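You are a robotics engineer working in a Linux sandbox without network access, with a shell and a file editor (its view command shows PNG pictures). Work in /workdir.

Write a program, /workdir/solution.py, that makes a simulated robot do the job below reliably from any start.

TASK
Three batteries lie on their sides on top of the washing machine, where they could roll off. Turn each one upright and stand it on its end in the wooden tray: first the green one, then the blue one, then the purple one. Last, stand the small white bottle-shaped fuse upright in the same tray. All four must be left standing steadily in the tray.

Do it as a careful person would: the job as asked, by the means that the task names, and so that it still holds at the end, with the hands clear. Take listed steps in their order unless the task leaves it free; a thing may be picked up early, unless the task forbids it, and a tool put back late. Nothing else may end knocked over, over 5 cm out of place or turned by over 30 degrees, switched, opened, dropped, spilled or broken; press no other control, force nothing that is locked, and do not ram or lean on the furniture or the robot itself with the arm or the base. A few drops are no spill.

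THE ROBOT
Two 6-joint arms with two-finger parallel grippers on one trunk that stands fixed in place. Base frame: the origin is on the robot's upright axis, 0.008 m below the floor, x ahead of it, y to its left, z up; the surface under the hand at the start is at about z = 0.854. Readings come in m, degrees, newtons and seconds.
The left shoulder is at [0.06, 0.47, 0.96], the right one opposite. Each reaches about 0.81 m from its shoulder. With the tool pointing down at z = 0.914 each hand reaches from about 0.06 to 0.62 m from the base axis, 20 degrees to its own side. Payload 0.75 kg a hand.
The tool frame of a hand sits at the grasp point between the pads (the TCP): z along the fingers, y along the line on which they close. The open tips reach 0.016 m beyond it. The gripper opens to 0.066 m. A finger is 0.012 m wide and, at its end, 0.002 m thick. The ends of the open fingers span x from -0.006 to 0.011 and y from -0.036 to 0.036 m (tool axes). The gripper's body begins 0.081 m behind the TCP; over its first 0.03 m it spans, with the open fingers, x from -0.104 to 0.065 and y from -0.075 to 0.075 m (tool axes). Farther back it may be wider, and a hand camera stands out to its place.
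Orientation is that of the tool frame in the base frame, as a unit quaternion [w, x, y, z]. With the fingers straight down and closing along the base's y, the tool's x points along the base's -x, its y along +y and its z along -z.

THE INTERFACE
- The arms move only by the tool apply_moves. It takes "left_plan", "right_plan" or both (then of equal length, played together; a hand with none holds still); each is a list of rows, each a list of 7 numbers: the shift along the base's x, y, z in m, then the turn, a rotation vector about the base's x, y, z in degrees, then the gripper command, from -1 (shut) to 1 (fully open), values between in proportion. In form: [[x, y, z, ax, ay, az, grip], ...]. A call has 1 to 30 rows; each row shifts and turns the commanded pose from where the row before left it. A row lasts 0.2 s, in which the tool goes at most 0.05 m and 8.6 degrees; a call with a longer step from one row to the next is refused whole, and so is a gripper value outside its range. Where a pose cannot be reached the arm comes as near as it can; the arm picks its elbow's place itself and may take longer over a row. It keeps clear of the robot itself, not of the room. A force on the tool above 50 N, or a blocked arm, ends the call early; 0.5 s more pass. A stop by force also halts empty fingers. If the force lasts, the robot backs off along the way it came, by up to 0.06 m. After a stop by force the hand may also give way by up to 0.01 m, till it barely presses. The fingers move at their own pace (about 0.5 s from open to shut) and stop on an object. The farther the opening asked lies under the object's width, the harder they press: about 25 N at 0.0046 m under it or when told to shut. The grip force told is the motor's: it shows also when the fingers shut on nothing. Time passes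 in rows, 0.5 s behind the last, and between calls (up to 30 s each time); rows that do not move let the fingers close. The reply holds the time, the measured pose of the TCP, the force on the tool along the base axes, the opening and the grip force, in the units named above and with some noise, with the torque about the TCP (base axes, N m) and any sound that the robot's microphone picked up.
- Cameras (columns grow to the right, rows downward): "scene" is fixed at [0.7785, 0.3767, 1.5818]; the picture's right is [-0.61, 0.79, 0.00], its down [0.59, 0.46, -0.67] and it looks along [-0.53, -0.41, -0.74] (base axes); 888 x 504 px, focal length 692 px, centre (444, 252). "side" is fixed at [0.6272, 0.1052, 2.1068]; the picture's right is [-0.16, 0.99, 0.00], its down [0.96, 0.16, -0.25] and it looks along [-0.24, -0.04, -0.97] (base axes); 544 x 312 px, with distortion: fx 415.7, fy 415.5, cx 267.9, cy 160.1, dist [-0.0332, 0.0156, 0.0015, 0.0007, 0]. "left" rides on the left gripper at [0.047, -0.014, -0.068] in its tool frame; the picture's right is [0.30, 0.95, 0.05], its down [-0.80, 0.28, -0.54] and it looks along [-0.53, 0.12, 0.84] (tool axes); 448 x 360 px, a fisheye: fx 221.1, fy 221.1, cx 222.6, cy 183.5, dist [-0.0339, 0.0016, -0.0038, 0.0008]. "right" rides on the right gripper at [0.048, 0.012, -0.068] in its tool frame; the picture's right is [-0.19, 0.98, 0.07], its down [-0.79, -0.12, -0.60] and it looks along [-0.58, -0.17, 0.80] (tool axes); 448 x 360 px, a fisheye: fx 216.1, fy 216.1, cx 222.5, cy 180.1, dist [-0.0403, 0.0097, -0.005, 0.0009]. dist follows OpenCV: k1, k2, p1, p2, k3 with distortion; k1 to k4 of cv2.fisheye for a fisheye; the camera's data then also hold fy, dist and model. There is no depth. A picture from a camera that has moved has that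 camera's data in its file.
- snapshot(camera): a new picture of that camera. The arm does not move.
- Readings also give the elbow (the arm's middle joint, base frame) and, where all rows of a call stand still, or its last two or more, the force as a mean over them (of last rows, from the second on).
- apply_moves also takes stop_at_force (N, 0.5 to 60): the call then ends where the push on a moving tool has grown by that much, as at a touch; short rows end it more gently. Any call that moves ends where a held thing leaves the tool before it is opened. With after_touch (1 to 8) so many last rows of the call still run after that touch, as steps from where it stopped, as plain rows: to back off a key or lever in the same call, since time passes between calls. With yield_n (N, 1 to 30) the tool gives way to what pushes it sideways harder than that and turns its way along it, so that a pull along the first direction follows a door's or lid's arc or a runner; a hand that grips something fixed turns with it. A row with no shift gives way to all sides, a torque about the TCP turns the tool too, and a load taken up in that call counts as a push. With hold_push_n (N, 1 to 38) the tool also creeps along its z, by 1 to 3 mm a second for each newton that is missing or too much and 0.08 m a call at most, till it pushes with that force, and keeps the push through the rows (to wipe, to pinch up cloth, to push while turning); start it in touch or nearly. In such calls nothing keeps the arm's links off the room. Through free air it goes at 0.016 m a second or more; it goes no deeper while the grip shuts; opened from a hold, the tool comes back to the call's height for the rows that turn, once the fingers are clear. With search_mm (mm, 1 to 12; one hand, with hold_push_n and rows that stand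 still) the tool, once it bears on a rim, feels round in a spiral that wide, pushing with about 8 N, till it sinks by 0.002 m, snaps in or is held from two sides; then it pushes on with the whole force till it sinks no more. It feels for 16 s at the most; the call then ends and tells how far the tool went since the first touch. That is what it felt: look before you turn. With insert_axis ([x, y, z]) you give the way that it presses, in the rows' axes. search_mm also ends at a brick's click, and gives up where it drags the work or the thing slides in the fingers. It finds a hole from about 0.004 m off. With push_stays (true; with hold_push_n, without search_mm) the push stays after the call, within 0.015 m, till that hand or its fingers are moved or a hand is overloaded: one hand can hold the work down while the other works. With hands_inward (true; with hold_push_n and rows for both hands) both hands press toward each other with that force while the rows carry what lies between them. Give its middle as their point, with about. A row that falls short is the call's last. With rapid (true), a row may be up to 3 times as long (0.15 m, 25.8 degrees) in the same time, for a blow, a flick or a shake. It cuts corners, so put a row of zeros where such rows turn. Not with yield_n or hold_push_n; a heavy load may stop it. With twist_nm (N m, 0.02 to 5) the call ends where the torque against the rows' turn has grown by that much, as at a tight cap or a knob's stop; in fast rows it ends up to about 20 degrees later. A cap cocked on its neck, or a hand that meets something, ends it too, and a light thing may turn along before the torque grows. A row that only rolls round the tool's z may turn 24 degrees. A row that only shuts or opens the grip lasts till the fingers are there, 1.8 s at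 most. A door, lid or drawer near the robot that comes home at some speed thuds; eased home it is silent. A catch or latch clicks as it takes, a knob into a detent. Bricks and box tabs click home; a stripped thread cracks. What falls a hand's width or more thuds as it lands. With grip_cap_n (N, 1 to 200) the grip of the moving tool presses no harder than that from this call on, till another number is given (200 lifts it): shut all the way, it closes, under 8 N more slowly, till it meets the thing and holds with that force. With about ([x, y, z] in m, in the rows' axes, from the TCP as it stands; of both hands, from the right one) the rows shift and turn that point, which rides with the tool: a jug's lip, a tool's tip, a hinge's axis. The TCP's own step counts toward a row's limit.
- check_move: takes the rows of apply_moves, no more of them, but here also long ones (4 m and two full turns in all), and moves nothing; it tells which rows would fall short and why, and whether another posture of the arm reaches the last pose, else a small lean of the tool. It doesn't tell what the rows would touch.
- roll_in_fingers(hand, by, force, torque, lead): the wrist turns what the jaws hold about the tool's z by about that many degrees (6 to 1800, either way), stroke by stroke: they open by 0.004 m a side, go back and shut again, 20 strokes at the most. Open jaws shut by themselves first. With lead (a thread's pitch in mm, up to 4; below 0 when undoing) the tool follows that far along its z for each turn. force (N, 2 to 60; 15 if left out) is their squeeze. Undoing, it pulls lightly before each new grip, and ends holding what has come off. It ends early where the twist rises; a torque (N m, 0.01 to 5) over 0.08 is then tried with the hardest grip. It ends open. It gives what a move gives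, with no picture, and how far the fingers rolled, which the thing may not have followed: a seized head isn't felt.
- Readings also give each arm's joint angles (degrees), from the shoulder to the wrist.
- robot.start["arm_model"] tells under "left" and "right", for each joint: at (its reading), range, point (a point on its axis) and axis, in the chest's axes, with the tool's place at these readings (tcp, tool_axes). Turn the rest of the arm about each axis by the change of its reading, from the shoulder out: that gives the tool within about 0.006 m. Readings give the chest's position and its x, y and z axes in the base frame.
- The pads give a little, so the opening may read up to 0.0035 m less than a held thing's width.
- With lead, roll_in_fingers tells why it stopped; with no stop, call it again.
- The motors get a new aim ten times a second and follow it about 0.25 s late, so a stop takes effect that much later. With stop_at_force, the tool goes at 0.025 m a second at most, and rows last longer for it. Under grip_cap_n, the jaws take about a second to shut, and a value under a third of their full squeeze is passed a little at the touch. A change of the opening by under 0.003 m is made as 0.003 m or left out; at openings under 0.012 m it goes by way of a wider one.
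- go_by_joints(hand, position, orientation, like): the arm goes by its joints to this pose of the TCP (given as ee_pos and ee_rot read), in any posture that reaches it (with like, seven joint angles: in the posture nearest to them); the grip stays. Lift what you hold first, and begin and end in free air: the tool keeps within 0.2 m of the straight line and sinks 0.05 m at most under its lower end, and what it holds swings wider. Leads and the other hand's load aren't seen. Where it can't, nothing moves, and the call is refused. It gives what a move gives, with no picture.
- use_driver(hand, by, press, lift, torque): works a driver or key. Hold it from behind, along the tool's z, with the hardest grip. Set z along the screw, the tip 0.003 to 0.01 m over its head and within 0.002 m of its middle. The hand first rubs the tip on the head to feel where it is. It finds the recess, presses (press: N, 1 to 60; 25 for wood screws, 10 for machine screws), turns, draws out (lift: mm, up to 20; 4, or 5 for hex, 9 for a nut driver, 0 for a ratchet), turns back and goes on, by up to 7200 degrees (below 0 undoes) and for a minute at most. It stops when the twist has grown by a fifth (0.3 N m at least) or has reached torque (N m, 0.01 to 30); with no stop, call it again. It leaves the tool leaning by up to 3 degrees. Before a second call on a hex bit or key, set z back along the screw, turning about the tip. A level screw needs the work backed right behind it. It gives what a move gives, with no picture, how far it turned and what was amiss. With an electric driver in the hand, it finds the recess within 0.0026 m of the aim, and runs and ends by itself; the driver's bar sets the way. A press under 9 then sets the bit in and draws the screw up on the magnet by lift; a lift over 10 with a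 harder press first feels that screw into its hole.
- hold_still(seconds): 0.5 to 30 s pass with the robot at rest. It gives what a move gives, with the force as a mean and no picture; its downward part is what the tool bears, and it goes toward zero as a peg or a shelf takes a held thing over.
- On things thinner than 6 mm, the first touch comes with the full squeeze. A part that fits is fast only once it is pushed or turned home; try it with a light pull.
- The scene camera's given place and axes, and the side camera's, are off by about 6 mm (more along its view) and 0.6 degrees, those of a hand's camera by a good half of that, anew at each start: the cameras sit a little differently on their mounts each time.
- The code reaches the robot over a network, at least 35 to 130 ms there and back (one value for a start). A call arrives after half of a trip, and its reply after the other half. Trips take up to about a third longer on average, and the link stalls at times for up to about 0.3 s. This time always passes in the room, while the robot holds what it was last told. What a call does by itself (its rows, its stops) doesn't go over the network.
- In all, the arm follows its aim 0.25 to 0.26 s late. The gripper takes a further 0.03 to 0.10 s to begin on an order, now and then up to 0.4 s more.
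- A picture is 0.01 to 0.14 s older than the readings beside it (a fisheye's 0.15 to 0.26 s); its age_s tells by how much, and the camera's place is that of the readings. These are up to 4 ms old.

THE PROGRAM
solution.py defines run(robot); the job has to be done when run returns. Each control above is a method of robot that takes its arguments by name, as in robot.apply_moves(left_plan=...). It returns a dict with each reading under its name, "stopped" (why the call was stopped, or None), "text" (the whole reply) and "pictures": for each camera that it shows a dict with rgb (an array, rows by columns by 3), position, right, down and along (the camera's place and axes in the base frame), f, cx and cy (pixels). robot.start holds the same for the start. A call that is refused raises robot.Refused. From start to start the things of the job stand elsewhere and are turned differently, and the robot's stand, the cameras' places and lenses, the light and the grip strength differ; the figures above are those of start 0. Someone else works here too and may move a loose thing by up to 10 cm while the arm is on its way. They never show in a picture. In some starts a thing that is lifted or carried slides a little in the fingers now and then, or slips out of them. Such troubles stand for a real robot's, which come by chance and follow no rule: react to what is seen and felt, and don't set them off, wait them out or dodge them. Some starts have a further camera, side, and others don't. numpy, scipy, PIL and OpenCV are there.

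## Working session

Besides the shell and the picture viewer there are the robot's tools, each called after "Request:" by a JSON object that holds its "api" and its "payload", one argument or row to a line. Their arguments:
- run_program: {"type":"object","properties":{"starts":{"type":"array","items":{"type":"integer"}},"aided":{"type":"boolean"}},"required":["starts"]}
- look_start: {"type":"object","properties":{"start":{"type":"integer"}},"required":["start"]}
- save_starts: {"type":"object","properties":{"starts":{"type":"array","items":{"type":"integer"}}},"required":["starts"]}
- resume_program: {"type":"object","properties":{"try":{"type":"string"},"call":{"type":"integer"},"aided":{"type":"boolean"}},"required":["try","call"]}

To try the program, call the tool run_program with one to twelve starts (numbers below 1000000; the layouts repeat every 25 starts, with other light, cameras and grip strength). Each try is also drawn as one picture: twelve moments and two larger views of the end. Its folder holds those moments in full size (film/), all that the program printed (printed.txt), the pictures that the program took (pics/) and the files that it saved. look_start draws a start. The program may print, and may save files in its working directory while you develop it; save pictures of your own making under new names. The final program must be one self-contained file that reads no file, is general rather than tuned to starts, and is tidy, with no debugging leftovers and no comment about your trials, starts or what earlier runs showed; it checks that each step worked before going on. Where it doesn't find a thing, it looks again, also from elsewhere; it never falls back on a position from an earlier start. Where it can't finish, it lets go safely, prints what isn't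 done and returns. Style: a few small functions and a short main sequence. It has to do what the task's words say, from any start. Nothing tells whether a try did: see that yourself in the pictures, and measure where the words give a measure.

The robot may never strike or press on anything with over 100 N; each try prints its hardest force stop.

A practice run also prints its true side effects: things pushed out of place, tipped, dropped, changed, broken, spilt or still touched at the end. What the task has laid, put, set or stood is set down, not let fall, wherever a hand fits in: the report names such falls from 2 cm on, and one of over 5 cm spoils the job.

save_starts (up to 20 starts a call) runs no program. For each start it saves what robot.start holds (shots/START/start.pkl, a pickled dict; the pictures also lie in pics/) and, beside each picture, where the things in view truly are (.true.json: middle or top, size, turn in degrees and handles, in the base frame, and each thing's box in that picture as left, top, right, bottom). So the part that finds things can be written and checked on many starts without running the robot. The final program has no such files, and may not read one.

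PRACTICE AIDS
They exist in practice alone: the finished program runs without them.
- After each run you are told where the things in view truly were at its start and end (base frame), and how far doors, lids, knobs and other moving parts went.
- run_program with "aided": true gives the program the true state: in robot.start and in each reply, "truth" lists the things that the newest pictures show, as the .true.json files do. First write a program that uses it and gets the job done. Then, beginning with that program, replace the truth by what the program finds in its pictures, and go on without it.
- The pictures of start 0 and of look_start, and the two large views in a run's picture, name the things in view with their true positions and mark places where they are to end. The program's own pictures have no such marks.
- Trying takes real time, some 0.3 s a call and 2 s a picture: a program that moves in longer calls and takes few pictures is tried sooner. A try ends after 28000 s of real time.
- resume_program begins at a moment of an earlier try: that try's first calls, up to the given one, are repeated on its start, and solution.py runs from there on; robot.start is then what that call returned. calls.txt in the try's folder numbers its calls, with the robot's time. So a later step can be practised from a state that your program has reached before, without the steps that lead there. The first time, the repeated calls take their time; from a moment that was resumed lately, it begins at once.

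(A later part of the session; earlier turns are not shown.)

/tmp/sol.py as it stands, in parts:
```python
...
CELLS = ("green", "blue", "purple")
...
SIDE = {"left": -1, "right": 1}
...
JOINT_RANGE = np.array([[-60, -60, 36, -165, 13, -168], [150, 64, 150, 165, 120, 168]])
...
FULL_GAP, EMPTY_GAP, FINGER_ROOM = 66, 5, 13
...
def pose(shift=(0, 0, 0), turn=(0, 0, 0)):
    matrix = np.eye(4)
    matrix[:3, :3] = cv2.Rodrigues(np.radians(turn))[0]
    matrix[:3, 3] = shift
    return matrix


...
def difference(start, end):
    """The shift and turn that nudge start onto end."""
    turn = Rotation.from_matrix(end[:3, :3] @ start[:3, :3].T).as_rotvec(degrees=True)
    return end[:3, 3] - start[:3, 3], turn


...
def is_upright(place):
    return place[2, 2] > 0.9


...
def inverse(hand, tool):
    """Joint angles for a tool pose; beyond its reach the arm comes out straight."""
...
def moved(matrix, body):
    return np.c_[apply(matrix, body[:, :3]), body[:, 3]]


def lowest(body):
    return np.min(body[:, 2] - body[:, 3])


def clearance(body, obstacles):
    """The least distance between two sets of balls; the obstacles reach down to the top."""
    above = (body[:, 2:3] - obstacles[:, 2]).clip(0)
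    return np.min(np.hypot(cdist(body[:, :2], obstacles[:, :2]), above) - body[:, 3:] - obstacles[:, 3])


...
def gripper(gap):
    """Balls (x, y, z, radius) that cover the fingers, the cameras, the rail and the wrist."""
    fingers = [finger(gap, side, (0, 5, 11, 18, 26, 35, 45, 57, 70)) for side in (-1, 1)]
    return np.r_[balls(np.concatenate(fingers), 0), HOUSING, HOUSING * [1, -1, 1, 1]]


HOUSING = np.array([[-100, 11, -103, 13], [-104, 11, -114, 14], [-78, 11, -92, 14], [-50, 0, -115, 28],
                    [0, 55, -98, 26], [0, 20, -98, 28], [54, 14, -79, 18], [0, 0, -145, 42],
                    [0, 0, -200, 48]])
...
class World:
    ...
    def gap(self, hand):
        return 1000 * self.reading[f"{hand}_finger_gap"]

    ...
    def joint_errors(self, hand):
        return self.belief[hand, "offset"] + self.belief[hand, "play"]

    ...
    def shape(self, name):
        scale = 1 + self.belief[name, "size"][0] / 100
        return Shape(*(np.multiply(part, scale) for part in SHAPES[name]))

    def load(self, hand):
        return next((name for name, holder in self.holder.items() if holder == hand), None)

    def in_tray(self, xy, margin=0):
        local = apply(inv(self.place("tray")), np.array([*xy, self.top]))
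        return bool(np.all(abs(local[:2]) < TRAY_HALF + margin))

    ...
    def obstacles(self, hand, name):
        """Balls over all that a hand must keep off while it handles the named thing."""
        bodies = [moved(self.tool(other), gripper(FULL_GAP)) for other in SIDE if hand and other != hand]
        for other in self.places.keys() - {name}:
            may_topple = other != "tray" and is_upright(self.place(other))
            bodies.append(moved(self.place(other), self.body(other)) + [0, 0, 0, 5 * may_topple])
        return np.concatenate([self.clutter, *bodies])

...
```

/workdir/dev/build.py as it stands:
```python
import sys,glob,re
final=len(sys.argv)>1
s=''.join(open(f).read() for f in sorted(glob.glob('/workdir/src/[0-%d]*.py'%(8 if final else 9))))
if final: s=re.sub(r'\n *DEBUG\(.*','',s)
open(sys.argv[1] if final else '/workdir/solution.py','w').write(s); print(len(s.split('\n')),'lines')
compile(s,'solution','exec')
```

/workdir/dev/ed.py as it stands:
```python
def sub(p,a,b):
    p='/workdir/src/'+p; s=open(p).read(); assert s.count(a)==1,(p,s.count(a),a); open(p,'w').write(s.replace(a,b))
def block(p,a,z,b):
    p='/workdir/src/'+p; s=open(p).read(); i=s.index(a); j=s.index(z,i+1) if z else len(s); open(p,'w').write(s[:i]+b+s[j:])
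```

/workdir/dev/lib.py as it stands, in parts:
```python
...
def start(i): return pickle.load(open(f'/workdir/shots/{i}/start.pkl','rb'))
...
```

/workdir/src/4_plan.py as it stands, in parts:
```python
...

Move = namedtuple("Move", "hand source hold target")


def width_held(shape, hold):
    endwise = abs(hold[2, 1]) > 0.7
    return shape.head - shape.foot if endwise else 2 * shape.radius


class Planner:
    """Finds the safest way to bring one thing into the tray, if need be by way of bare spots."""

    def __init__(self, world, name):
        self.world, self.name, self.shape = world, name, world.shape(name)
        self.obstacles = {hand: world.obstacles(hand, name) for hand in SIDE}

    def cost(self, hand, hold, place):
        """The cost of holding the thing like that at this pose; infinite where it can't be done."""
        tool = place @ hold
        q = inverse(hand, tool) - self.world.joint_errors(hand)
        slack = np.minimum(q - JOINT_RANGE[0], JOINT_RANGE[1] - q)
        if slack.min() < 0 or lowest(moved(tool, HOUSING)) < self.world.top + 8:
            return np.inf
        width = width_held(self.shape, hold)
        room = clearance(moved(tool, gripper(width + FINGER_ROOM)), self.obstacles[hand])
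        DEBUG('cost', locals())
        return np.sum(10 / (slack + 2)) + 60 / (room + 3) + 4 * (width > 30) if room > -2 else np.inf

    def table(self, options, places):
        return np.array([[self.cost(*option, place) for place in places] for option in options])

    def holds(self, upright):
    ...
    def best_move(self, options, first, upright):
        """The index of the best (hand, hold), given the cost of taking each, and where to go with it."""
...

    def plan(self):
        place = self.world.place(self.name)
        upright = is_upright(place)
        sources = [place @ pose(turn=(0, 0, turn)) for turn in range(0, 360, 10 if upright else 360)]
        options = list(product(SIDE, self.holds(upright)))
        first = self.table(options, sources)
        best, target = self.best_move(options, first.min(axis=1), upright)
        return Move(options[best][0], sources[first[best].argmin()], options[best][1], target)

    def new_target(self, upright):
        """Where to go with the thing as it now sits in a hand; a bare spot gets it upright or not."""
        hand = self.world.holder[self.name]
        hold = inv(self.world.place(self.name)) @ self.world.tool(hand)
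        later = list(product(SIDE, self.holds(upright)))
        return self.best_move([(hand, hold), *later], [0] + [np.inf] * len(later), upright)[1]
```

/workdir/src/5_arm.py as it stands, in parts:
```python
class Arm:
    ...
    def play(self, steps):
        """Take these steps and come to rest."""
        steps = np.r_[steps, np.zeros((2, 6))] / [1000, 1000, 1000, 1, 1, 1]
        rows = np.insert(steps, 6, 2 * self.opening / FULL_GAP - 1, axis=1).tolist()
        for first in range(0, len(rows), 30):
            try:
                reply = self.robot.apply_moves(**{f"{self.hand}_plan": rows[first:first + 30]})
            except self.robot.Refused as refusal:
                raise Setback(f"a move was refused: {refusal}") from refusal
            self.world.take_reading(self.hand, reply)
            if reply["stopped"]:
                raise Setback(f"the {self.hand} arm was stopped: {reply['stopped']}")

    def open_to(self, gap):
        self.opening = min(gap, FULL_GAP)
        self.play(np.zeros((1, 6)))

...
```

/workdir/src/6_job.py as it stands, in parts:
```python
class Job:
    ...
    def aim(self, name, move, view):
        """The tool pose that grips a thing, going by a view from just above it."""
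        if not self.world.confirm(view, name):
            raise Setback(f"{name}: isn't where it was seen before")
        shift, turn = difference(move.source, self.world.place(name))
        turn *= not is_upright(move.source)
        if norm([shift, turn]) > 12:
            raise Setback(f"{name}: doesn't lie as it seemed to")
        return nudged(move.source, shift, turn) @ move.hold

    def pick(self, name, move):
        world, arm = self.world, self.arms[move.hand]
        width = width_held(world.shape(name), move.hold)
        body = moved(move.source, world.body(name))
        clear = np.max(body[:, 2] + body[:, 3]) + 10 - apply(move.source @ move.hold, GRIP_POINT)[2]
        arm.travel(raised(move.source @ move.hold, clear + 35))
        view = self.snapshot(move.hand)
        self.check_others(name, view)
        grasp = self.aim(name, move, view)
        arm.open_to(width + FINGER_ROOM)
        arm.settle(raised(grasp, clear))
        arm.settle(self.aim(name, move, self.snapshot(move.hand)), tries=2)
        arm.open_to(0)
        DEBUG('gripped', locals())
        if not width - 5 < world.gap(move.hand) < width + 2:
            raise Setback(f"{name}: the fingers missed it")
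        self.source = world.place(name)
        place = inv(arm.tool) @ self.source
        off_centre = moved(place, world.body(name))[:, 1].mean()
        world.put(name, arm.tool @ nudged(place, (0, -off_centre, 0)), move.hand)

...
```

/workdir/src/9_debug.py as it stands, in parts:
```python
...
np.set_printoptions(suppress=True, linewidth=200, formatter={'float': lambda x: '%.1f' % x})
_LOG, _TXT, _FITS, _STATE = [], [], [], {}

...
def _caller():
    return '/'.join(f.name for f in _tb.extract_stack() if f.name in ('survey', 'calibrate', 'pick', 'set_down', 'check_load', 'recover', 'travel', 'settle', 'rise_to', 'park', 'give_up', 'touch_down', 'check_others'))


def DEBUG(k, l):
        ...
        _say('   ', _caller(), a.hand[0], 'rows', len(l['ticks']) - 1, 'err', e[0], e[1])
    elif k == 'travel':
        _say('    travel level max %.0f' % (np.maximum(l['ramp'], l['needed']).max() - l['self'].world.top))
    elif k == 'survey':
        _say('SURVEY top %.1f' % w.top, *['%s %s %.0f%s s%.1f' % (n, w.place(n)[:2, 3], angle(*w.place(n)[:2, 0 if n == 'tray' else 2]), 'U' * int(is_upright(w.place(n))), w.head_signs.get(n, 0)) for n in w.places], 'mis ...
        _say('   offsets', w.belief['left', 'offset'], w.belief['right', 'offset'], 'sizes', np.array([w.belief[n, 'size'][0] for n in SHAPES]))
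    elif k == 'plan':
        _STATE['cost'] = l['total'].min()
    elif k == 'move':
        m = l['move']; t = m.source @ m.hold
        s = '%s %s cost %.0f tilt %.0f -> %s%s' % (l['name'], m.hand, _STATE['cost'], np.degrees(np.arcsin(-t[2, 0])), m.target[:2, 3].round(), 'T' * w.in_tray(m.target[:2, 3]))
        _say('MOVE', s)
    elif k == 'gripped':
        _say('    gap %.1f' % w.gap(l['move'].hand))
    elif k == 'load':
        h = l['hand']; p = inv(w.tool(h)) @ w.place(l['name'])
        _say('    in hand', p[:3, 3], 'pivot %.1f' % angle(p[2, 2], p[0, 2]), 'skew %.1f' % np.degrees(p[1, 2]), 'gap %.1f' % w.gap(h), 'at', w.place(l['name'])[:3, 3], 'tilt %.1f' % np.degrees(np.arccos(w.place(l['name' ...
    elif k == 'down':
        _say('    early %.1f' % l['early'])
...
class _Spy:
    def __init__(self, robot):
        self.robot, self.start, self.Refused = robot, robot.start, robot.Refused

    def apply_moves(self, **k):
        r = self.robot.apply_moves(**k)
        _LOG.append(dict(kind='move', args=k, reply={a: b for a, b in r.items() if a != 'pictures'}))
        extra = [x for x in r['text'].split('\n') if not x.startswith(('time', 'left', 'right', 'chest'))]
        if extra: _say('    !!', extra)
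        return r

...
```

View /workdir/runs/012_start124/film.png

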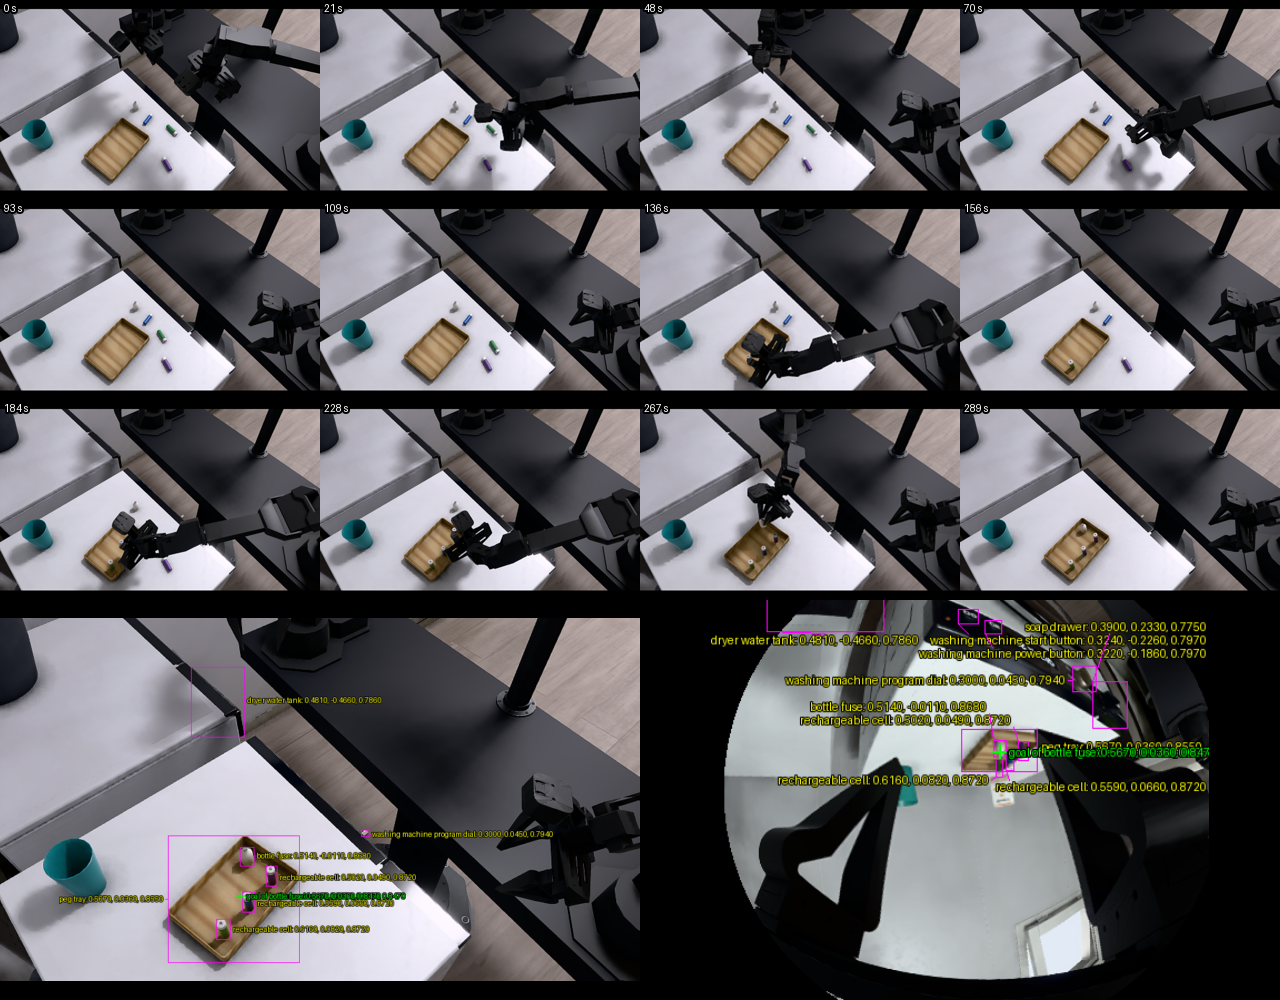

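```bash
cd /workdir/dev; python3 - <<'E'
from ed import *
sub('4_plan.py','"hand source hold target"','"hand source hold opening"')
block('4_plan.py','    def cost','    def table','''    def room(self, hand, hold, place):
        fingers = gripper(round(width_held(self.shape, hold) + FINGER_ROOM))
        return clearance(moved(place @ hold, fingers), self.obstacles[hand])

    def cost(self, hand, hold, place):
        """The cost of holding the thing like that at this pose; infinite where it can't be done."""
        tool = place @ hold
        q = inverse(hand, tool) - self.world.joint_errors(hand)
        slack = np.minimum(q - JOINT_RANGE[0], JOINT_RANGE[1] - q)
        if slack.min() < 0 or lowest(moved(tool, HOUSING)) < self.world.top + 8:
            return np.inf
        room = self.room(hand, hold, place)
        tightness = 60 / (room + 3) if room > 0 else 20 - 20 * room if room > -7 else np.inf
        return np.sum(10 / (slack + 2)) + tightness + 4 * is_endwise(hold)

''')
block('4_plan.py','def width_held','class Planner','''def is_endwise(hold):
    return abs(hold[2, 1]) > 0.7


def width_held(shape, hold):
    return shape.head - shape.foot if is_endwise(hold) else 2 * shape.radius


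''')
block('4_plan.py','    def plan','    def new_target','''    def plan(self):
        """How to pick the thing up. In a tight place the fingers open less, or come in aslant."""
        place = self.world.place(self.name)
        upright = is_upright(place)
        turns, risks = (range(0, 360, 10), 0) if upright else ((0, -15, 15), (0, 30, 30))
        sources = [place @ pose(turn=(0, 0, turn)) for turn in turns]
        options = list(product(SIDE, self.holds(upright)))
        first = self.table(options, sources) + risks
        best, target = self.best_move(options, first.min(axis=1), upright)
        DEBUG('target', locals())
        (hand, hold), source = options[best], sources[first[best].argmin()]
        opening = width_held(self.shape, hold) + FINGER_ROOM + np.clip(self.room(hand, hold, source) - 2, -7, 0)
        return Move(hand, source, hold, opening)

''')
sub('6_job.py','arm.open_to(width + FINGER_ROOM)','arm.open_to(move.opening)')
sub('6_job.py','''        shift, turn = difference(move.source, self.world.place(name))
        turn *= not is_upright(move.source)
''','''        shift, turn = difference(move.source, self.world.place(name))
        turn *= [0, 0, not is_upright(move.source)]
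''')
sub('5_arm.py','''            if reply["stopped"]:
''','''            if reply["stopped"]:
                self.shortfall *= 0
''')
sub('9_debug.py',"    elif k == 'move':","    elif k == 'target':\n        _STATE['target'] = l['target']\n    elif k == 'move':")
sub('9_debug.py',"m.target[:2, 3].round(), 'T' * w.in_tray(m.target[:2, 3]))","_STATE['target'][:2, 3].round(), 'T' * w.in_tray(_STATE['target'][:2, 3]) + ' open %.0f' % m.opening)")
E
(python3 t20.py 0 '011_start1*' > /tmp/a & python3 t20.py 1 '011_start2[0-3]' > /tmp/b; wait); cat /tmp/a /tmp/b
```

```text
start11 gw 62 | ga 16 | bw 61 | ba 27E | pw 31 | pa 12 | fw 85 | fa 16 8s
start13 gw 63 | ga 49 | bw X[-81, 7, 96] | ba 25 | pw X[-80, -17, 265] | pa X[-70, 47, 339] | fw X[-75, -9, 88] | fa 102 6s
start17 gw 68 | ga X[-68, 22, 88] | bw X[-78, 3, 89] | ba X[-59, 22, 115] | pw 59 | pa 20 | fw 110 | fa 123E 6s
start18 gw 29 | ga 46 | bw 48 | ba 56 | pw 156 | pa X[68, 8, 68] | fw X[78, 37, 268] | fa 163 6s
start19 gw 98 | ga 21 | bw 26 | ba 47 | pw 141 | pa X[-74, 16, 273] | fw 44 | fa X[-24, 9, 244] 6s
start20 gw 28 | ga 11 | bw 25 | ba 19 | pw 74E | pa 14 | fw X[75, 18, 267] | fa X[30, -33, 318] 7s
start21 gw 28 | ga 15 | bw 79 | ba 76 | pw 65 | pa 19 | fw 24 | fa 27E 8s
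start22 gw 26 | ga 36E | bw 106E | ba 82 | pw 39E | pa 15 | fw 99 | fa 18 8s
start23 gw 28 | ga 50 | bw 23 | ba 38E | pw 32 | pa 28E | fw X[78, -5, 270] | fa 57 6s
```

```bash
cd /workdir/dev; python3 - <<'E'
from ed import *
sub('9_debug.py','''        self.robot, self.start, self.Refused = robot, robot.start, robot.Refused
''','''        self.robot, self.start, self.Refused = robot, robot.start, robot.Refused
        rng = np.random.default_rng(int(np.asarray(robot.start['pictures']['scene']['rgb']).sum()))
        self.faults = {CELLS[rng.integers(3)]: rng.uniform(.2, 1), 'fuse': rng.uniform(.1, 1)} if _FAULTS and 'truth' in robot.start else {}
''')
sub('9_debug.py','''        r = self.robot.apply_moves(**k)
''','''        w = _STATE.get('w'); (key, rows), = k.items()
        if w and _caller() == 'set_down/travel' and w.load(key[:-5]) in self.faults:
            n = max(1, int((len(rows) - 3) * self.faults.pop(w.load(key[:-5]))))
            rows = rows[:n] + [x[:6] + [2 * (w.gap(key[:-5]) + 5) / 66 - 1] for x in rows[n:n + 2]]
            self.robot.apply_moves(**{key: rows})
            r = dict(self.robot.apply_moves(**{key: [[0, 0, .004, 0, 0, 0, -1]] * 3}), stopped='TEST DROP %d' % n)
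        else:
            r = self.robot.apply_moves(**k)
''')
sub('9_debug.py','_LOG, _TXT','_FAULTS = True\n_LOG, _TXT')
E
python3 build.py
```

```text
1186 lines
```

Request:
{"api": "run_program", "payload": {
  "starts": [25,26,27,29,30,31,34,37],
  "aided": true
}}

```text
start 25: the program ran to its end; ended at 307 s after 206 calls; force stops 0; side effects: none; picture: runs/013_start25/film.png
truly, at the start (base frame, m): rechargeable cell middle [0.406, 0.194, 0.861], turned -34.0 degrees; peg tray top [0.528, 0.064, 0.858], turned -71.0 degrees; rechargeable cell middle [0.346, 0.083, 0.861], turned -90.0 degrees; rechargeable cell middle [0.366, 0.03, 0.861], turned -173.0 degrees; bottle fuse middle [0.347, -0.089, 0.875], turned 13.0 degrees; washing machine power button middle [0.288, -0.167, 0.808], slid to -0.0 (shut 0.0, open 0.003); washing machine program dial middle [0.263, 0.064, 0.805], turned to -24.0 degrees (shut -120.0, open 120.0); washing machine start button middle [0.291, -0.207, 0.808], slid to -0.0 (shut 0.0, open 0.003); soap drawer middle [0.35, 0.253, 0.786], slid to 0.0 (shut 0.0, open 0.19); peg tray middle [0.528, 0.064, 0.866], turned -71.0 degrees
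truly, at the end (base frame, m): rechargeable cell middle [0.594, 0.054, 0.883], turned 88.0 degrees; peg tray top [0.528, 0.064, 0.858], turned -71.0 degrees; rechargeable cell middle [0.537, 0.034, 0.883], turned 27.0 degrees; rechargeable cell middle [0.521, 0.089, 0.883], turned 22.0 degrees; bottle fuse middle [0.463, 0.074, 0.879], turned -148.0 degrees; washing machine start button middle [0.291, -0.207, 0.808], slid to -0.0 (shut 0.0, open 0.003); soap drawer middle [0.35, 0.253, 0.786], slid to 0.0 (shut 0.0, open 0.19); washing machine power button middle [0.288, -0.167, 0.808], slid to -0.0 (shut 0.0, open 0.003); dryer water tank middle [0.451, -0.444, 0.797], turned -85.0 degrees; washing machine program dial middle [0.263, 0.064, 0.805], turned to -24.0 degrees (shut -120.0, open 120.0); peg tray middle [0.528, 0.064, 0.866], turned -71.0 degrees; tumble dryer program dial middle [0.308, -0.665, 0.802], turned to -100.0 degrees (shut -100.0, open 100.0)
truly, parts that move: washing machine power button slides from 0 (shut) to 3 (open) mm: -0 at the start, -0 to -0 on the way, -0 at the end; washing machine program dial turns from -120 (shut) to 120 (open) degrees: -24 at the start, -24 to -24 on the way, -24 at the end; washing machine start button slides from 0 (shut) to 3 (open) mm: -0 at the start, -0 to -0 on the way, -0 at the end; soap drawer slides from 0 (shut) to 190 (open) mm: 0 at the start, 0 to 0 on the way, 0 at the end; tumble dryer program dial turns from -100 (shut) to 100 (open) degrees: -100 at the start, -100 to -100 on the way, -100 at the end; washing machine door turns from 0 (shut) to 125 (open) degrees: 0 at the start, 0 to 0 on the way, 0 at the end
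Setback - the left arm was stopped: TEST DROP 12
Setback - the left arm was stopped: TEST DROP 1

start 26: the program ran to its end; ended at 394 s after 241 calls; force stops 0; side effects: bottle fuse tipped; picture: runs/013_start26/film.png
truly, at the start (base frame, m): rechargeable cell middle [0.45, 0.246, 0.862], turned 90.0 degrees; peg tray top [0.547, 0.039, 0.859], turned -109.0 degrees; rechargeable cell middle [0.381, 0.039, 0.862], turned 158.0 degrees; rechargeable cell middle [0.438, 0.168, 0.862], turned -156.0 degrees; bottle fuse middle [0.495, -0.097, 0.876], turned 126.0 degrees; washing machine power button middle [0.289, -0.159, 0.809], slid to -0.0 (shut 0.0, open 0.003); soap drawer middle [0.414, 0.247, 0.787], slid to 0.0 (shut 0.0, open 0.19); washing machine program dial middle [0.299, 0.073, 0.806], turned to -24.0 degrees (shut -120.0, open 120.0); washing machine start button middle [0.286, -0.199, 0.809], slid to -0.0 (shut 0.0, open 0.003); peg tray middle [0.547, 0.039, 0.867], turned -109.0 degrees; beaker middle [0.673, 0.27, 0.902], turned 40.0 degrees; lid middle [0.799, 0.226, 1.044], turned -177.0 degrees
truly, at the end (base frame, m): rechargeable cell middle [0.611, 0.045, 0.884], turned 90.0 degrees; peg tray top [0.547, 0.039, 0.859], turned -109.0 degrees; rechargeable cell middle [0.559, 0.07, 0.884], turned 0.0 degrees; rechargeable cell middle [0.497, 0.087, 0.884], turned 0.0 degrees; bottle fuse middle [0.53, 0.002, 0.87], turned -20.0 degrees; washing machine start button middle [0.286, -0.199, 0.809], slid to -0.0 (shut 0.0, open 0.003); washing machine power button middle [0.289, -0.159, 0.809], slid to -0.0 (shut 0.0, open 0.003); soap drawer middle [0.414, 0.247, 0.787], slid to 0.0 (shut 0.0, open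 0.19); dryer water tank middle [0.408, -0.458, 0.798], turned -94.0 degrees; washing machine program dial middle [0.299, 0.073, 0.806], turned to -24.0 degrees (shut -120.0, open 120.0); peg tray middle [0.547, 0.039, 0.867], turned -109.0 degrees; beaker middle [0.673, 0.27, 0.902], turned 40.0 degrees
truly, parts that move: washing machine power button slides from 0 (shut) to 3 (open) mm: -0 at the start, -0 to -0 on the way, -0 at the end; soap drawer slides from 0 (shut) to 190 (open) mm: 0 at the start, 0 to 0 on the way, 0 at the end; washing machine program dial turns from -120 (shut) to 120 (open) degrees: -24 at the start, -24 to -24 on the way, -24 at the end; washing machine start button slides from 0 (shut) to 3 (open) mm: -0 at the start, -0 to -0 on the way, -0 at the end; tumble dryer program dial turns from -100 (shut) to 100 (open) degrees: -100 at the start, -100 to -100 on the way, -100 at the end; washing machine door turns from 0 (shut) to 125 (open) degrees: 0 at the start, 0 to 0 on the way, 0 at the end
Setback - the left arm was stopped: TEST DROP 15
Setback - the right arm was stopped: TEST DROP 4

start 27: the program ran to its end; ended at 421 s after 251 calls; force stops 0; side effects: none; picture: runs/013_start27/film.png
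truly, at the start (base frame, m): rechargeable cell middle [0.395, 0.177, 0.857], turned -163.0 degrees; peg tray top [0.498, 0.043, 0.853], turned -98.0 degrees; rechargeable cell middle [0.331, -0.086, 0.857], turned 30.0 degrees; rechargeable cell middle [0.313, 0.03, 0.857], turned -131.0 degrees; bottle fuse middle [0.402, -0.052, 0.871], turned -176.0 degrees; washing machine power button middle [0.258, -0.172, 0.804], slid to -0.0 (shut 0.0, open 0.003); washing machine start button middle [0.26, -0.212, 0.804], slid to -0.0 (shut 0.0, open 0.003); peg tray middle [0.498, 0.043, 0.862], turned -98.0 degrees; washing machine program dial middle [0.24, 0.059, 0.801], turned to -24.0 degrees (shut -120.0, open 120.0); soap drawer middle [0.333, 0.246, 0.782], slid to 0.0 (shut 0.0, open 0.19); dryer water tank middle [0.412, -0.454, 0.793], turned -87.0 degrees; beaker middle [0.73, 0.002, 0.897], turned 78.0 degrees
truly, at the end (base frame, m): rechargeable cell middle [0.562, 0.062, 0.878], turned -167.0 degrees; peg tray top [0.497, 0.041, 0.853], turned -98.0 degrees; rechargeable cell middle [0.557, -0.001, 0.878], turned 158.0 degrees; rechargeable cell middle [0.493, 0.014, 0.878], turned 116.0 degrees; bottle fuse middle [0.434, 0.019, 0.875], turned 22.0 degrees; washing machine start button middle [0.26, -0.212, 0.804], slid to -0.0 (shut 0.0, open 0.003); washing machine power button middle [0.258, -0.172, 0.804], slid to -0.0 (shut 0.0, open 0.003); soap drawer middle [0.333, 0.246, 0.782], slid to 0.0 (shut 0.0, open 0.19); dryer water tank middle [0.412, -0.454, 0.793], turned -87.0 degrees; washing machine program dial middle [0.24, 0.059, 0.801], turned to -24.0 degrees (shut -120.0, open 120.0); peg tray middle [0.497, 0.041, 0.862], turned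 -98.0 degrees; tumble dryer program dial middle [0.262, -0.671, 0.798], turned to -100.0 degrees (shut -100.0, open 100.0)
truly, parts that move: washing machine power button slides from 0 (shut) to 3 (open) mm: -0 at the start, -0 to -0 on the way, -0 at the end; washing machine start button slides from 0 (shut) to 3 (open) mm: -0 at the start, -0 to -0 on the way, -0 at the end; washing machine program dial turns from -120 (shut) to 120 (open) degrees: -24 at the start, -24 to -24 on the way, -24 at the end; soap drawer slides from 0 (shut) to 190 (open) mm: 0 at the start, 0 to 0 on the way, 0 at the end; tumble dryer program dial turns from -100 (shut) to 100 (open) degrees: -100 at the start, -100 to -100 on the way, -100 at the end; washing machine door turns from 0 (shut) to 125 (open) degrees: 0 at the start, 0 to 0 on the way, 0 at the end
Setback - green: isn't where it was seen before
Setback - green: doesn't lie as it seemed to
Setback - the left arm was stopped: TEST DROP 16
Setback - the left arm was stopped: TEST DROP 3

start 29: the program ran to its end; ended at 332 s after 204 calls; force stops 0; side effects: bottle fuse was let fall 4 cm into its place; picture: runs/013_start29/film.png
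truly, at the start (base frame, m): rechargeable cell middle [0.367, -0.054, 0.857], turned 15.0 degrees; peg tray top [0.538, 0.009, 0.853], turned -84.0 degrees; recycling stand middle [-2.068, -1.564, 0.353], turned -88.0 degrees; rechargeable cell middle [0.339, 0.246, 0.857], turned -69.0 degrees; rechargeable cell middle [0.426, 0.15, 0.857], turned 48.0 degrees; bottle fuse middle [0.45, -0.1, 0.87], turned 107.0 degrees; washing machine program dial middle [0.278, 0.031, 0.8], turned to -24.0 degrees (shut -120.0, open 120.0); washing machine power button middle [0.289, -0.2, 0.803], slid to -0.0 (shut 0.0, open 0.003); washing machine start button middle [0.29, -0.24, 0.803], slid to -0.0 (shut 0.0, open 0.003); soap drawer middle [0.377, 0.215, 0.782], slid to 0.0 (shut 0.0, open 0.19); peg tray middle [0.538, 0.009, 0.862], turned -84.0 degrees
truly, at the end (base frame, m): rechargeable cell middle [0.6, -0.017, 0.878], turned 159.0 degrees; peg tray top [0.538, 0.009, 0.853], turned -84.0 degrees; recycling stand middle [-2.068, -1.564, 0.353], turned -88.0 degrees; rechargeable cell middle [0.593, 0.048, 0.878], turned -115.0 degrees; rechargeable cell middle [0.534, 0.04, 0.878], turned 10.0 degrees; bottle fuse middle [0.468, -0.01, 0.874], turned 76.0 degrees; washing machine start button middle [0.29, -0.24, 0.803], slid to -0.0 (shut 0.0, open 0.003); washing machine power button middle [0.289, -0.2, 0.803], slid to -0.0 (shut 0.0, open 0.003); soap drawer middle [0.377, 0.215, 0.782], slid to 0.0 (shut 0.0, open 0.19); dryer water tank middle [0.436, -0.487, 0.792], turned -89.0 degrees; washing machine program dial middle [0.278, 0.031, 0.8], turned to -24.0 degrees (shut -120.0, open 120.0); peg tray middle [0.538, 0.009, 0.862], turned -84.0 degrees
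truly, parts that move: washing machine program dial turns from -120 (shut) to 120 (open) degrees: -24 at the start, -24 to -24 on the way, -24 at the end; washing machine power button slides from 0 (shut) to 3 (open) mm: -0 at the start, -0 to -0 on the way, -0 at the end; washing machine start button slides from 0 (shut) to 3 (open) mm: -0 at the start, -0 to -0 on the way, -0 at the end; soap drawer slides from 0 (shut) to 190 (open) mm: 0 at the start, 0 to 0 on the way, 0 at the end; washing machine door turns from 0 (shut) to 125 (open) degrees: 0 at the start, 0 to 0 on the way, 0 at the end
Setback - the left arm was stopped: TEST DROP 6
Setback - the right arm was stopped: TEST DROP 7

start 30: the program ran to its end; ended at 324 s after 214 calls; force stops 0; side effects: none; picture: runs/013_start30/film.png
truly, at the start (base frame, m): rechargeable cell middle [0.414, 0.224, 0.854], turned 81.0 degrees; peg tray top [0.529, 0.12, 0.851], turned -101.0 degrees; rechargeable cell middle [0.41, 0.302, 0.854], turned 91.0 degrees; rechargeable cell middle [0.422, -0.005, 0.854], turned -161.0 degrees; bottle fuse middle [0.458, -0.055, 0.868], turned -144.0 degrees; washing machine power button middle [0.306, -0.115, 0.801], slid to -0.0 (shut 0.0, open 0.003); washing machine start button middle [0.31, -0.155, 0.801], slid to -0.0 (shut 0.0, open 0.003); soap drawer middle [0.359, 0.307, 0.779], slid to 0.0 (shut 0.0, open 0.19); washing machine program dial middle [0.276, 0.115, 0.798], turned to -24.0 degrees (shut -120.0, open 120.0); peg tray middle [0.529, 0.12, 0.859], turned -101.0 degrees
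truly, at the end (base frame, m): rechargeable cell middle [0.592, 0.137, 0.876], turned -61.0 degrees; peg tray top [0.529, 0.12, 0.851], turned -101.0 degrees; rechargeable cell middle [0.581, 0.08, 0.876], turned 128.0 degrees; rechargeable cell middle [0.536, 0.152, 0.876], turned -10.0 degrees; bottle fuse middle [0.525, 0.089, 0.872], turned -136.0 degrees; soap drawer middle [0.359, 0.307, 0.779], slid to 0.0 (shut 0.0, open 0.19); washing machine start button middle [0.31, -0.155, 0.801], slid to -0.0 (shut 0.0, open 0.003); washing machine power button middle [0.306, -0.115, 0.801], slid to -0.0 (shut 0.0, open 0.003); washing machine program dial middle [0.276, 0.115, 0.798], turned to -24.0 degrees (shut -120.0, open 120.0); dryer water tank middle [0.476, -0.388, 0.79], turned -84.0 degrees; peg tray middle [0.529, 0.12, 0.859], turned -101.0 degrees
truly, parts that move: washing machine power button slides from 0 (shut) to 3 (open) mm: -0 at the start, -0 to -0 on the way, -0 at the end; washing machine start button slides from 0 (shut) to 3 (open) mm: -0 at the start, -0 to -0 on the way, -0 at the end; soap drawer slides from 0 (shut) to 190 (open) mm: 0 at the start, 0 to 0 on the way, 0 at the end; washing machine program dial turns from -120 (shut) to 120 (open) degrees: -24 at the start, -24 to -24 on the way, -24 at the end; tumble dryer program dial turns from -100 (shut) to 100 (open) degrees: -100 at the start, -100 to -100 on the way, -100 at the end; washing machine door turns from 0 (shut) to 125 (open) degrees: 0 at the start, 0 to 0 on the way, 0 at the end
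Setback - blue: seems to have been moved
Setback - the left arm was stopped: TEST DROP 18
Setback - the left arm was stopped: TEST DROP 5

start 31: the program ran to its end; ended at 436 s after 276 calls; force stops 0; side effects: none; picture: runs/013_start31/film.png
truly, at the start (base frame, m): rechargeable cell middle [0.401, 0.068, 0.859], turned 46.0 degrees; peg tray top [0.538, 0.083, 0.855], turned -97.0 degrees; rechargeable cell middle [0.371, 0.013, 0.859], turned -13.0 degrees; rechargeable cell middle [0.391, 0.206, 0.859], turned 94.0 degrees; bottle fuse middle [0.447, -0.037, 0.873], turned 29.0 degrees; washing machine power button middle [0.299, -0.156, 0.806], slid to -0.0 (shut 0.0, open 0.003); washing machine start button middle [0.301, -0.196, 0.806], slid to -0.0 (shut 0.0, open 0.003); washing machine program dial middle [0.281, 0.075, 0.803], turned to -24.0 degrees (shut -120.0, open 120.0); soap drawer middle [0.374, 0.262, 0.784], slid to 0.0 (shut 0.0, open 0.19); peg tray middle [0.538, 0.083, 0.864], turned -97.0 degrees; beaker middle [0.613, 0.305, 0.899], turned 61.0 degrees
truly, at the end (base frame, m): rechargeable cell middle [0.604, 0.104, 0.88], turned 71.0 degrees; peg tray top [0.541, 0.081, 0.855], turned -97.0 degrees; rechargeable cell middle [0.533, 0.05, 0.88], turned 169.0 degrees; rechargeable cell middle [0.545, 0.112, 0.88], turned -85.0 degrees; bottle fuse middle [0.486, 0.116, 0.877], turned 54.0 degrees; washing machine start button middle [0.301, -0.196, 0.806], slid to -0.0 (shut 0.0, open 0.003); soap drawer middle [0.374, 0.262, 0.784], slid to 0.0 (shut 0.0, open 0.19); washing machine power button middle [0.299, -0.156, 0.806], slid to -0.0 (shut 0.0, open 0.003); dryer water tank middle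 [0.454, -0.438, 0.795], turned -87.0 degrees; washing machine program dial middle [0.281, 0.075, 0.803], turned to -24.0 degrees (shut -120.0, open 120.0); beaker middle [0.613, 0.305, 0.899], turned 61.0 degrees; peg tray middle [0.541, 0.081, 0.864], turned -97.0 degrees; tumble dryer program dial middle [0.304, -0.655, 0.8], turned to -100.0 degrees (shut -100.0, open 100.0)
truly, parts that move: washing machine power button slides from 0 (shut) to 3 (open) mm: -0 at the start, -0 to -0 on the way, -0 at the end; washing machine start button slides from 0 (shut) to 3 (open) mm: -0 at the start, -0 to -0 on the way, -0 at the end; washing machine program dial turns from -120 (shut) to 120 (open) degrees: -24 at the start, -24 to -24 on the way, -24 at the end; soap drawer slides from 0 (shut) to 190 (open) mm: 0 at the start, 0 to 0 on the way, 0 at the end; tumble dryer program dial turns from -100 (shut) to 100 (open) degrees: -100 at the start, -100 to -100 on the way, -100 at the end; washing machine door turns from 0 (shut) to 125 (open) degrees: 0 at the start, 0 to 0 on the way, 0 at the end
Setback - green: isn't where it was seen before
Setback - the left arm was stopped: TEST DROP 7
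Setback - the left arm was stopped: TEST DROP 2

start 34: the program ran to its end; ended at 534 s after 342 calls; force stops 0; side effects: none; picture: runs/013_start34/film.png
truly, at the start (base frame, m): rechargeable cell middle [0.41, 0.24, 0.846], turned -147.0 degrees; peg tray top [0.515, 0.126, 0.842], turned -75.0 degrees; recycling stand middle [-2.001, -1.622, 0.343], turned -84.0 degrees; rechargeable cell middle [0.343, 0.039, 0.846], turned -5.0 degrees; rechargeable cell middle [0.401, 0.353, 0.846], turned -130.0 degrees; bottle fuse middle [0.353, -0.022, 0.86], turned -61.0 degrees; washing machine power button middle [0.263, -0.109, 0.793], slid to -0.0 (shut 0.0, open 0.003); washing machine program dial middle [0.237, 0.122, 0.79], turned to -24.0 degrees (shut -120.0, open 120.0); washing machine start button middle [0.266, -0.148, 0.793], slid to -0.0 (shut 0.0, open 0.003); peg tray middle [0.515, 0.126, 0.851], turned -75.0 degrees; gel for burns tube middle [0.586, 0.339, 0.895], turned -52.0 degrees; soap drawer middle [0.324, 0.312, 0.771], slid to 0.0 (shut 0.0, open 0.19)
truly, at the end (base frame, m): rechargeable cell middle [0.579, 0.11, 0.867], turned 90.0 degrees; peg tray top [0.515, 0.126, 0.842], turned -75.0 degrees; recycling stand middle [-2.001, -1.622, 0.343], turned -84.0 degrees; rechargeable cell middle [0.566, 0.17, 0.867], turned 94.0 degrees; rechargeable cell middle [0.508, 0.153, 0.867], turned -55.0 degrees; bottle fuse middle [0.469, 0.079, 0.864], turned 170.0 degrees; soap drawer middle [0.324, 0.312, 0.771], slid to 0.0 (shut 0.0, open 0.19); washing machine start button middle [0.266, -0.148, 0.793], slid to -0.0 (shut 0.0, open 0.003); dryer water tank middle [0.427, -0.385, 0.782], turned -85.0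 degrees; washing machine program dial middle [0.237, 0.122, 0.79], turned to -24.0 degrees (shut -120.0, open 120.0); washing machine power button middle [0.263, -0.109, 0.793], slid to -0.0 (shut 0.0, open 0.003); peg tray middle [0.515, 0.126, 0.851], turned -75.0 degrees; gel for burns tube middle [0.593, 0.333, 0.895], turned -59.0 degrees; tumble dryer program dial middle [0.285, -0.607, 0.787], turned to -100.0 degrees (shut -100.0, open 100.0)
truly, parts that move: washing machine power button slides from 0 (shut) to 3 (open) mm: -0 at the start, -0 to -0 on the way, -0 at the end; washing machine program dial turns from -120 (shut) to 120 (open) degrees: -24 at the start, -24 to -24 on the way, -24 at the end; washing machine start button slides from 0 (shut) to 3 (open) mm: -0 at the start, -0 to -0 on the way, -0 at the end; soap drawer slides from 0 (shut) to 190 (open) mm: 0 at the start, 0 to 0 on the way, 0 at the end; tumble dryer program dial turns from -100 (shut) to 100 (open) degrees: -100 at the start, -100 to -100 on the way, -100 at the end; washing machine door turns from 0 (shut) to 125 (open) degrees: 0 at the start, 0 to 0 on the way, 0 at the end
Setback - blue: isn't where it was seen before
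Setback - the left arm was stopped: TEST DROP 25
Setback - the left arm was stopped: TEST DROP 1
Setback - fuse: touches down too early
Setback - the left hand doesn't get where it should
Setback - the left hand doesn't get where it should
Setback - fuse: touches down too early

start 37: the program ran to its end; ended at 398 s after 247 calls; force stops 0; side effects: none; picture: runs/013_start37/film.png
truly, at the start (base frame, m): rechargeable cell middle [0.449, 0.298, 0.862], turned 179.0 degrees; peg tray top [0.536, 0.061, 0.858], turned -83.0 degrees; recycling stand middle [-2.022, -1.594, 0.358], turned -87.0 degrees; rechargeable cell middle [0.384, 0.216, 0.862], turned 78.0 degrees; rechargeable cell middle [0.366, -0.071, 0.862], turned -136.0 degrees; bottle fuse middle [0.564, -0.09, 0.875], turned -95.0 degrees; washing machine power button middle [0.3, -0.172, 0.808], slid to -0.0 (shut 0.0, open 0.003); washing machine program dial middle [0.283, 0.06, 0.805], turned to -24.0 degrees (shut -120.0, open 120.0); washing machine start button middle [0.301, -0.212, 0.808], slid to -0.0 (shut 0.0, open 0.003); peg tray middle [0.536, 0.061, 0.867], turned -83.0 degrees; soap drawer middle [0.377, 0.246, 0.787], slid to 0.0 (shut 0.0, open 0.19)
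truly, at the end (base frame, m): rechargeable cell middle [0.598, 0.04, 0.883], turned -37.0 degrees; peg tray top [0.536, 0.061, 0.858], turned -83.0 degrees; recycling stand middle [-2.022, -1.594, 0.358], turned -87.0 degrees; rechargeable cell middle [0.592, 0.098, 0.883], turned 20.0 degrees; rechargeable cell middle [0.535, 0.093, 0.883], turned 9.0 degrees; bottle fuse middle [0.539, 0.033, 0.879], turned 62.0 degrees; washing machine start button middle [0.301, -0.212, 0.808], slid to -0.0 (shut 0.0, open 0.003); washing machine power button middle [0.3, -0.172, 0.808], slid to -0.0 (shut 0.0, open 0.003); soap drawer middle [0.377, 0.246, 0.787], slid to 0.0 (shut 0.0, open 0.19); dryer water tank middle [0.453, -0.454, 0.797], turned -87.0 degrees; washing machine program dial middle [0.283, 0.06, 0.805], turned to -24.0 degrees (shut -120.0, open 120.0); peg tray middle [0.536, 0.061, 0.867], turned -83.0 degrees; tumble dryer program dial middle [0.302, -0.67, 0.802], turned to -100.0 degrees (shut -100.0, open 100.0)
truly, parts that move: washing machine power button slides from 0 (shut) to 3 (open) mm: -0 at the start, -0 to -0 on the way, -0 at the end; washing machine program dial turns from -120 (shut) to 120 (open) degrees: -24 at the start, -24 to -24 on the way, -24 at the end; washing machine start button slides from 0 (shut) to 3 (open) mm: -0 at the start, -0 to -0 on the way, -0 at the end; soap drawer slides from 0 (shut) to 190 (open) mm: 0 at the start, 0 to 0 on the way, 0 at the end; tumble dryer program dial turns from -100 (shut) to 100 (open) degrees: -100 at the start, -100 to -100 on the way, -100 at the end; washing machine door turns from 0 (shut) to 125 (open) degrees: 0 at the start, 0 to 0 on the way, 0 at the end
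Setback - the left arm was stopped: TEST DROP 13
Setback - green: isn't where it was seen before
Setback - the right arm was stopped: TEST DROP 10
```

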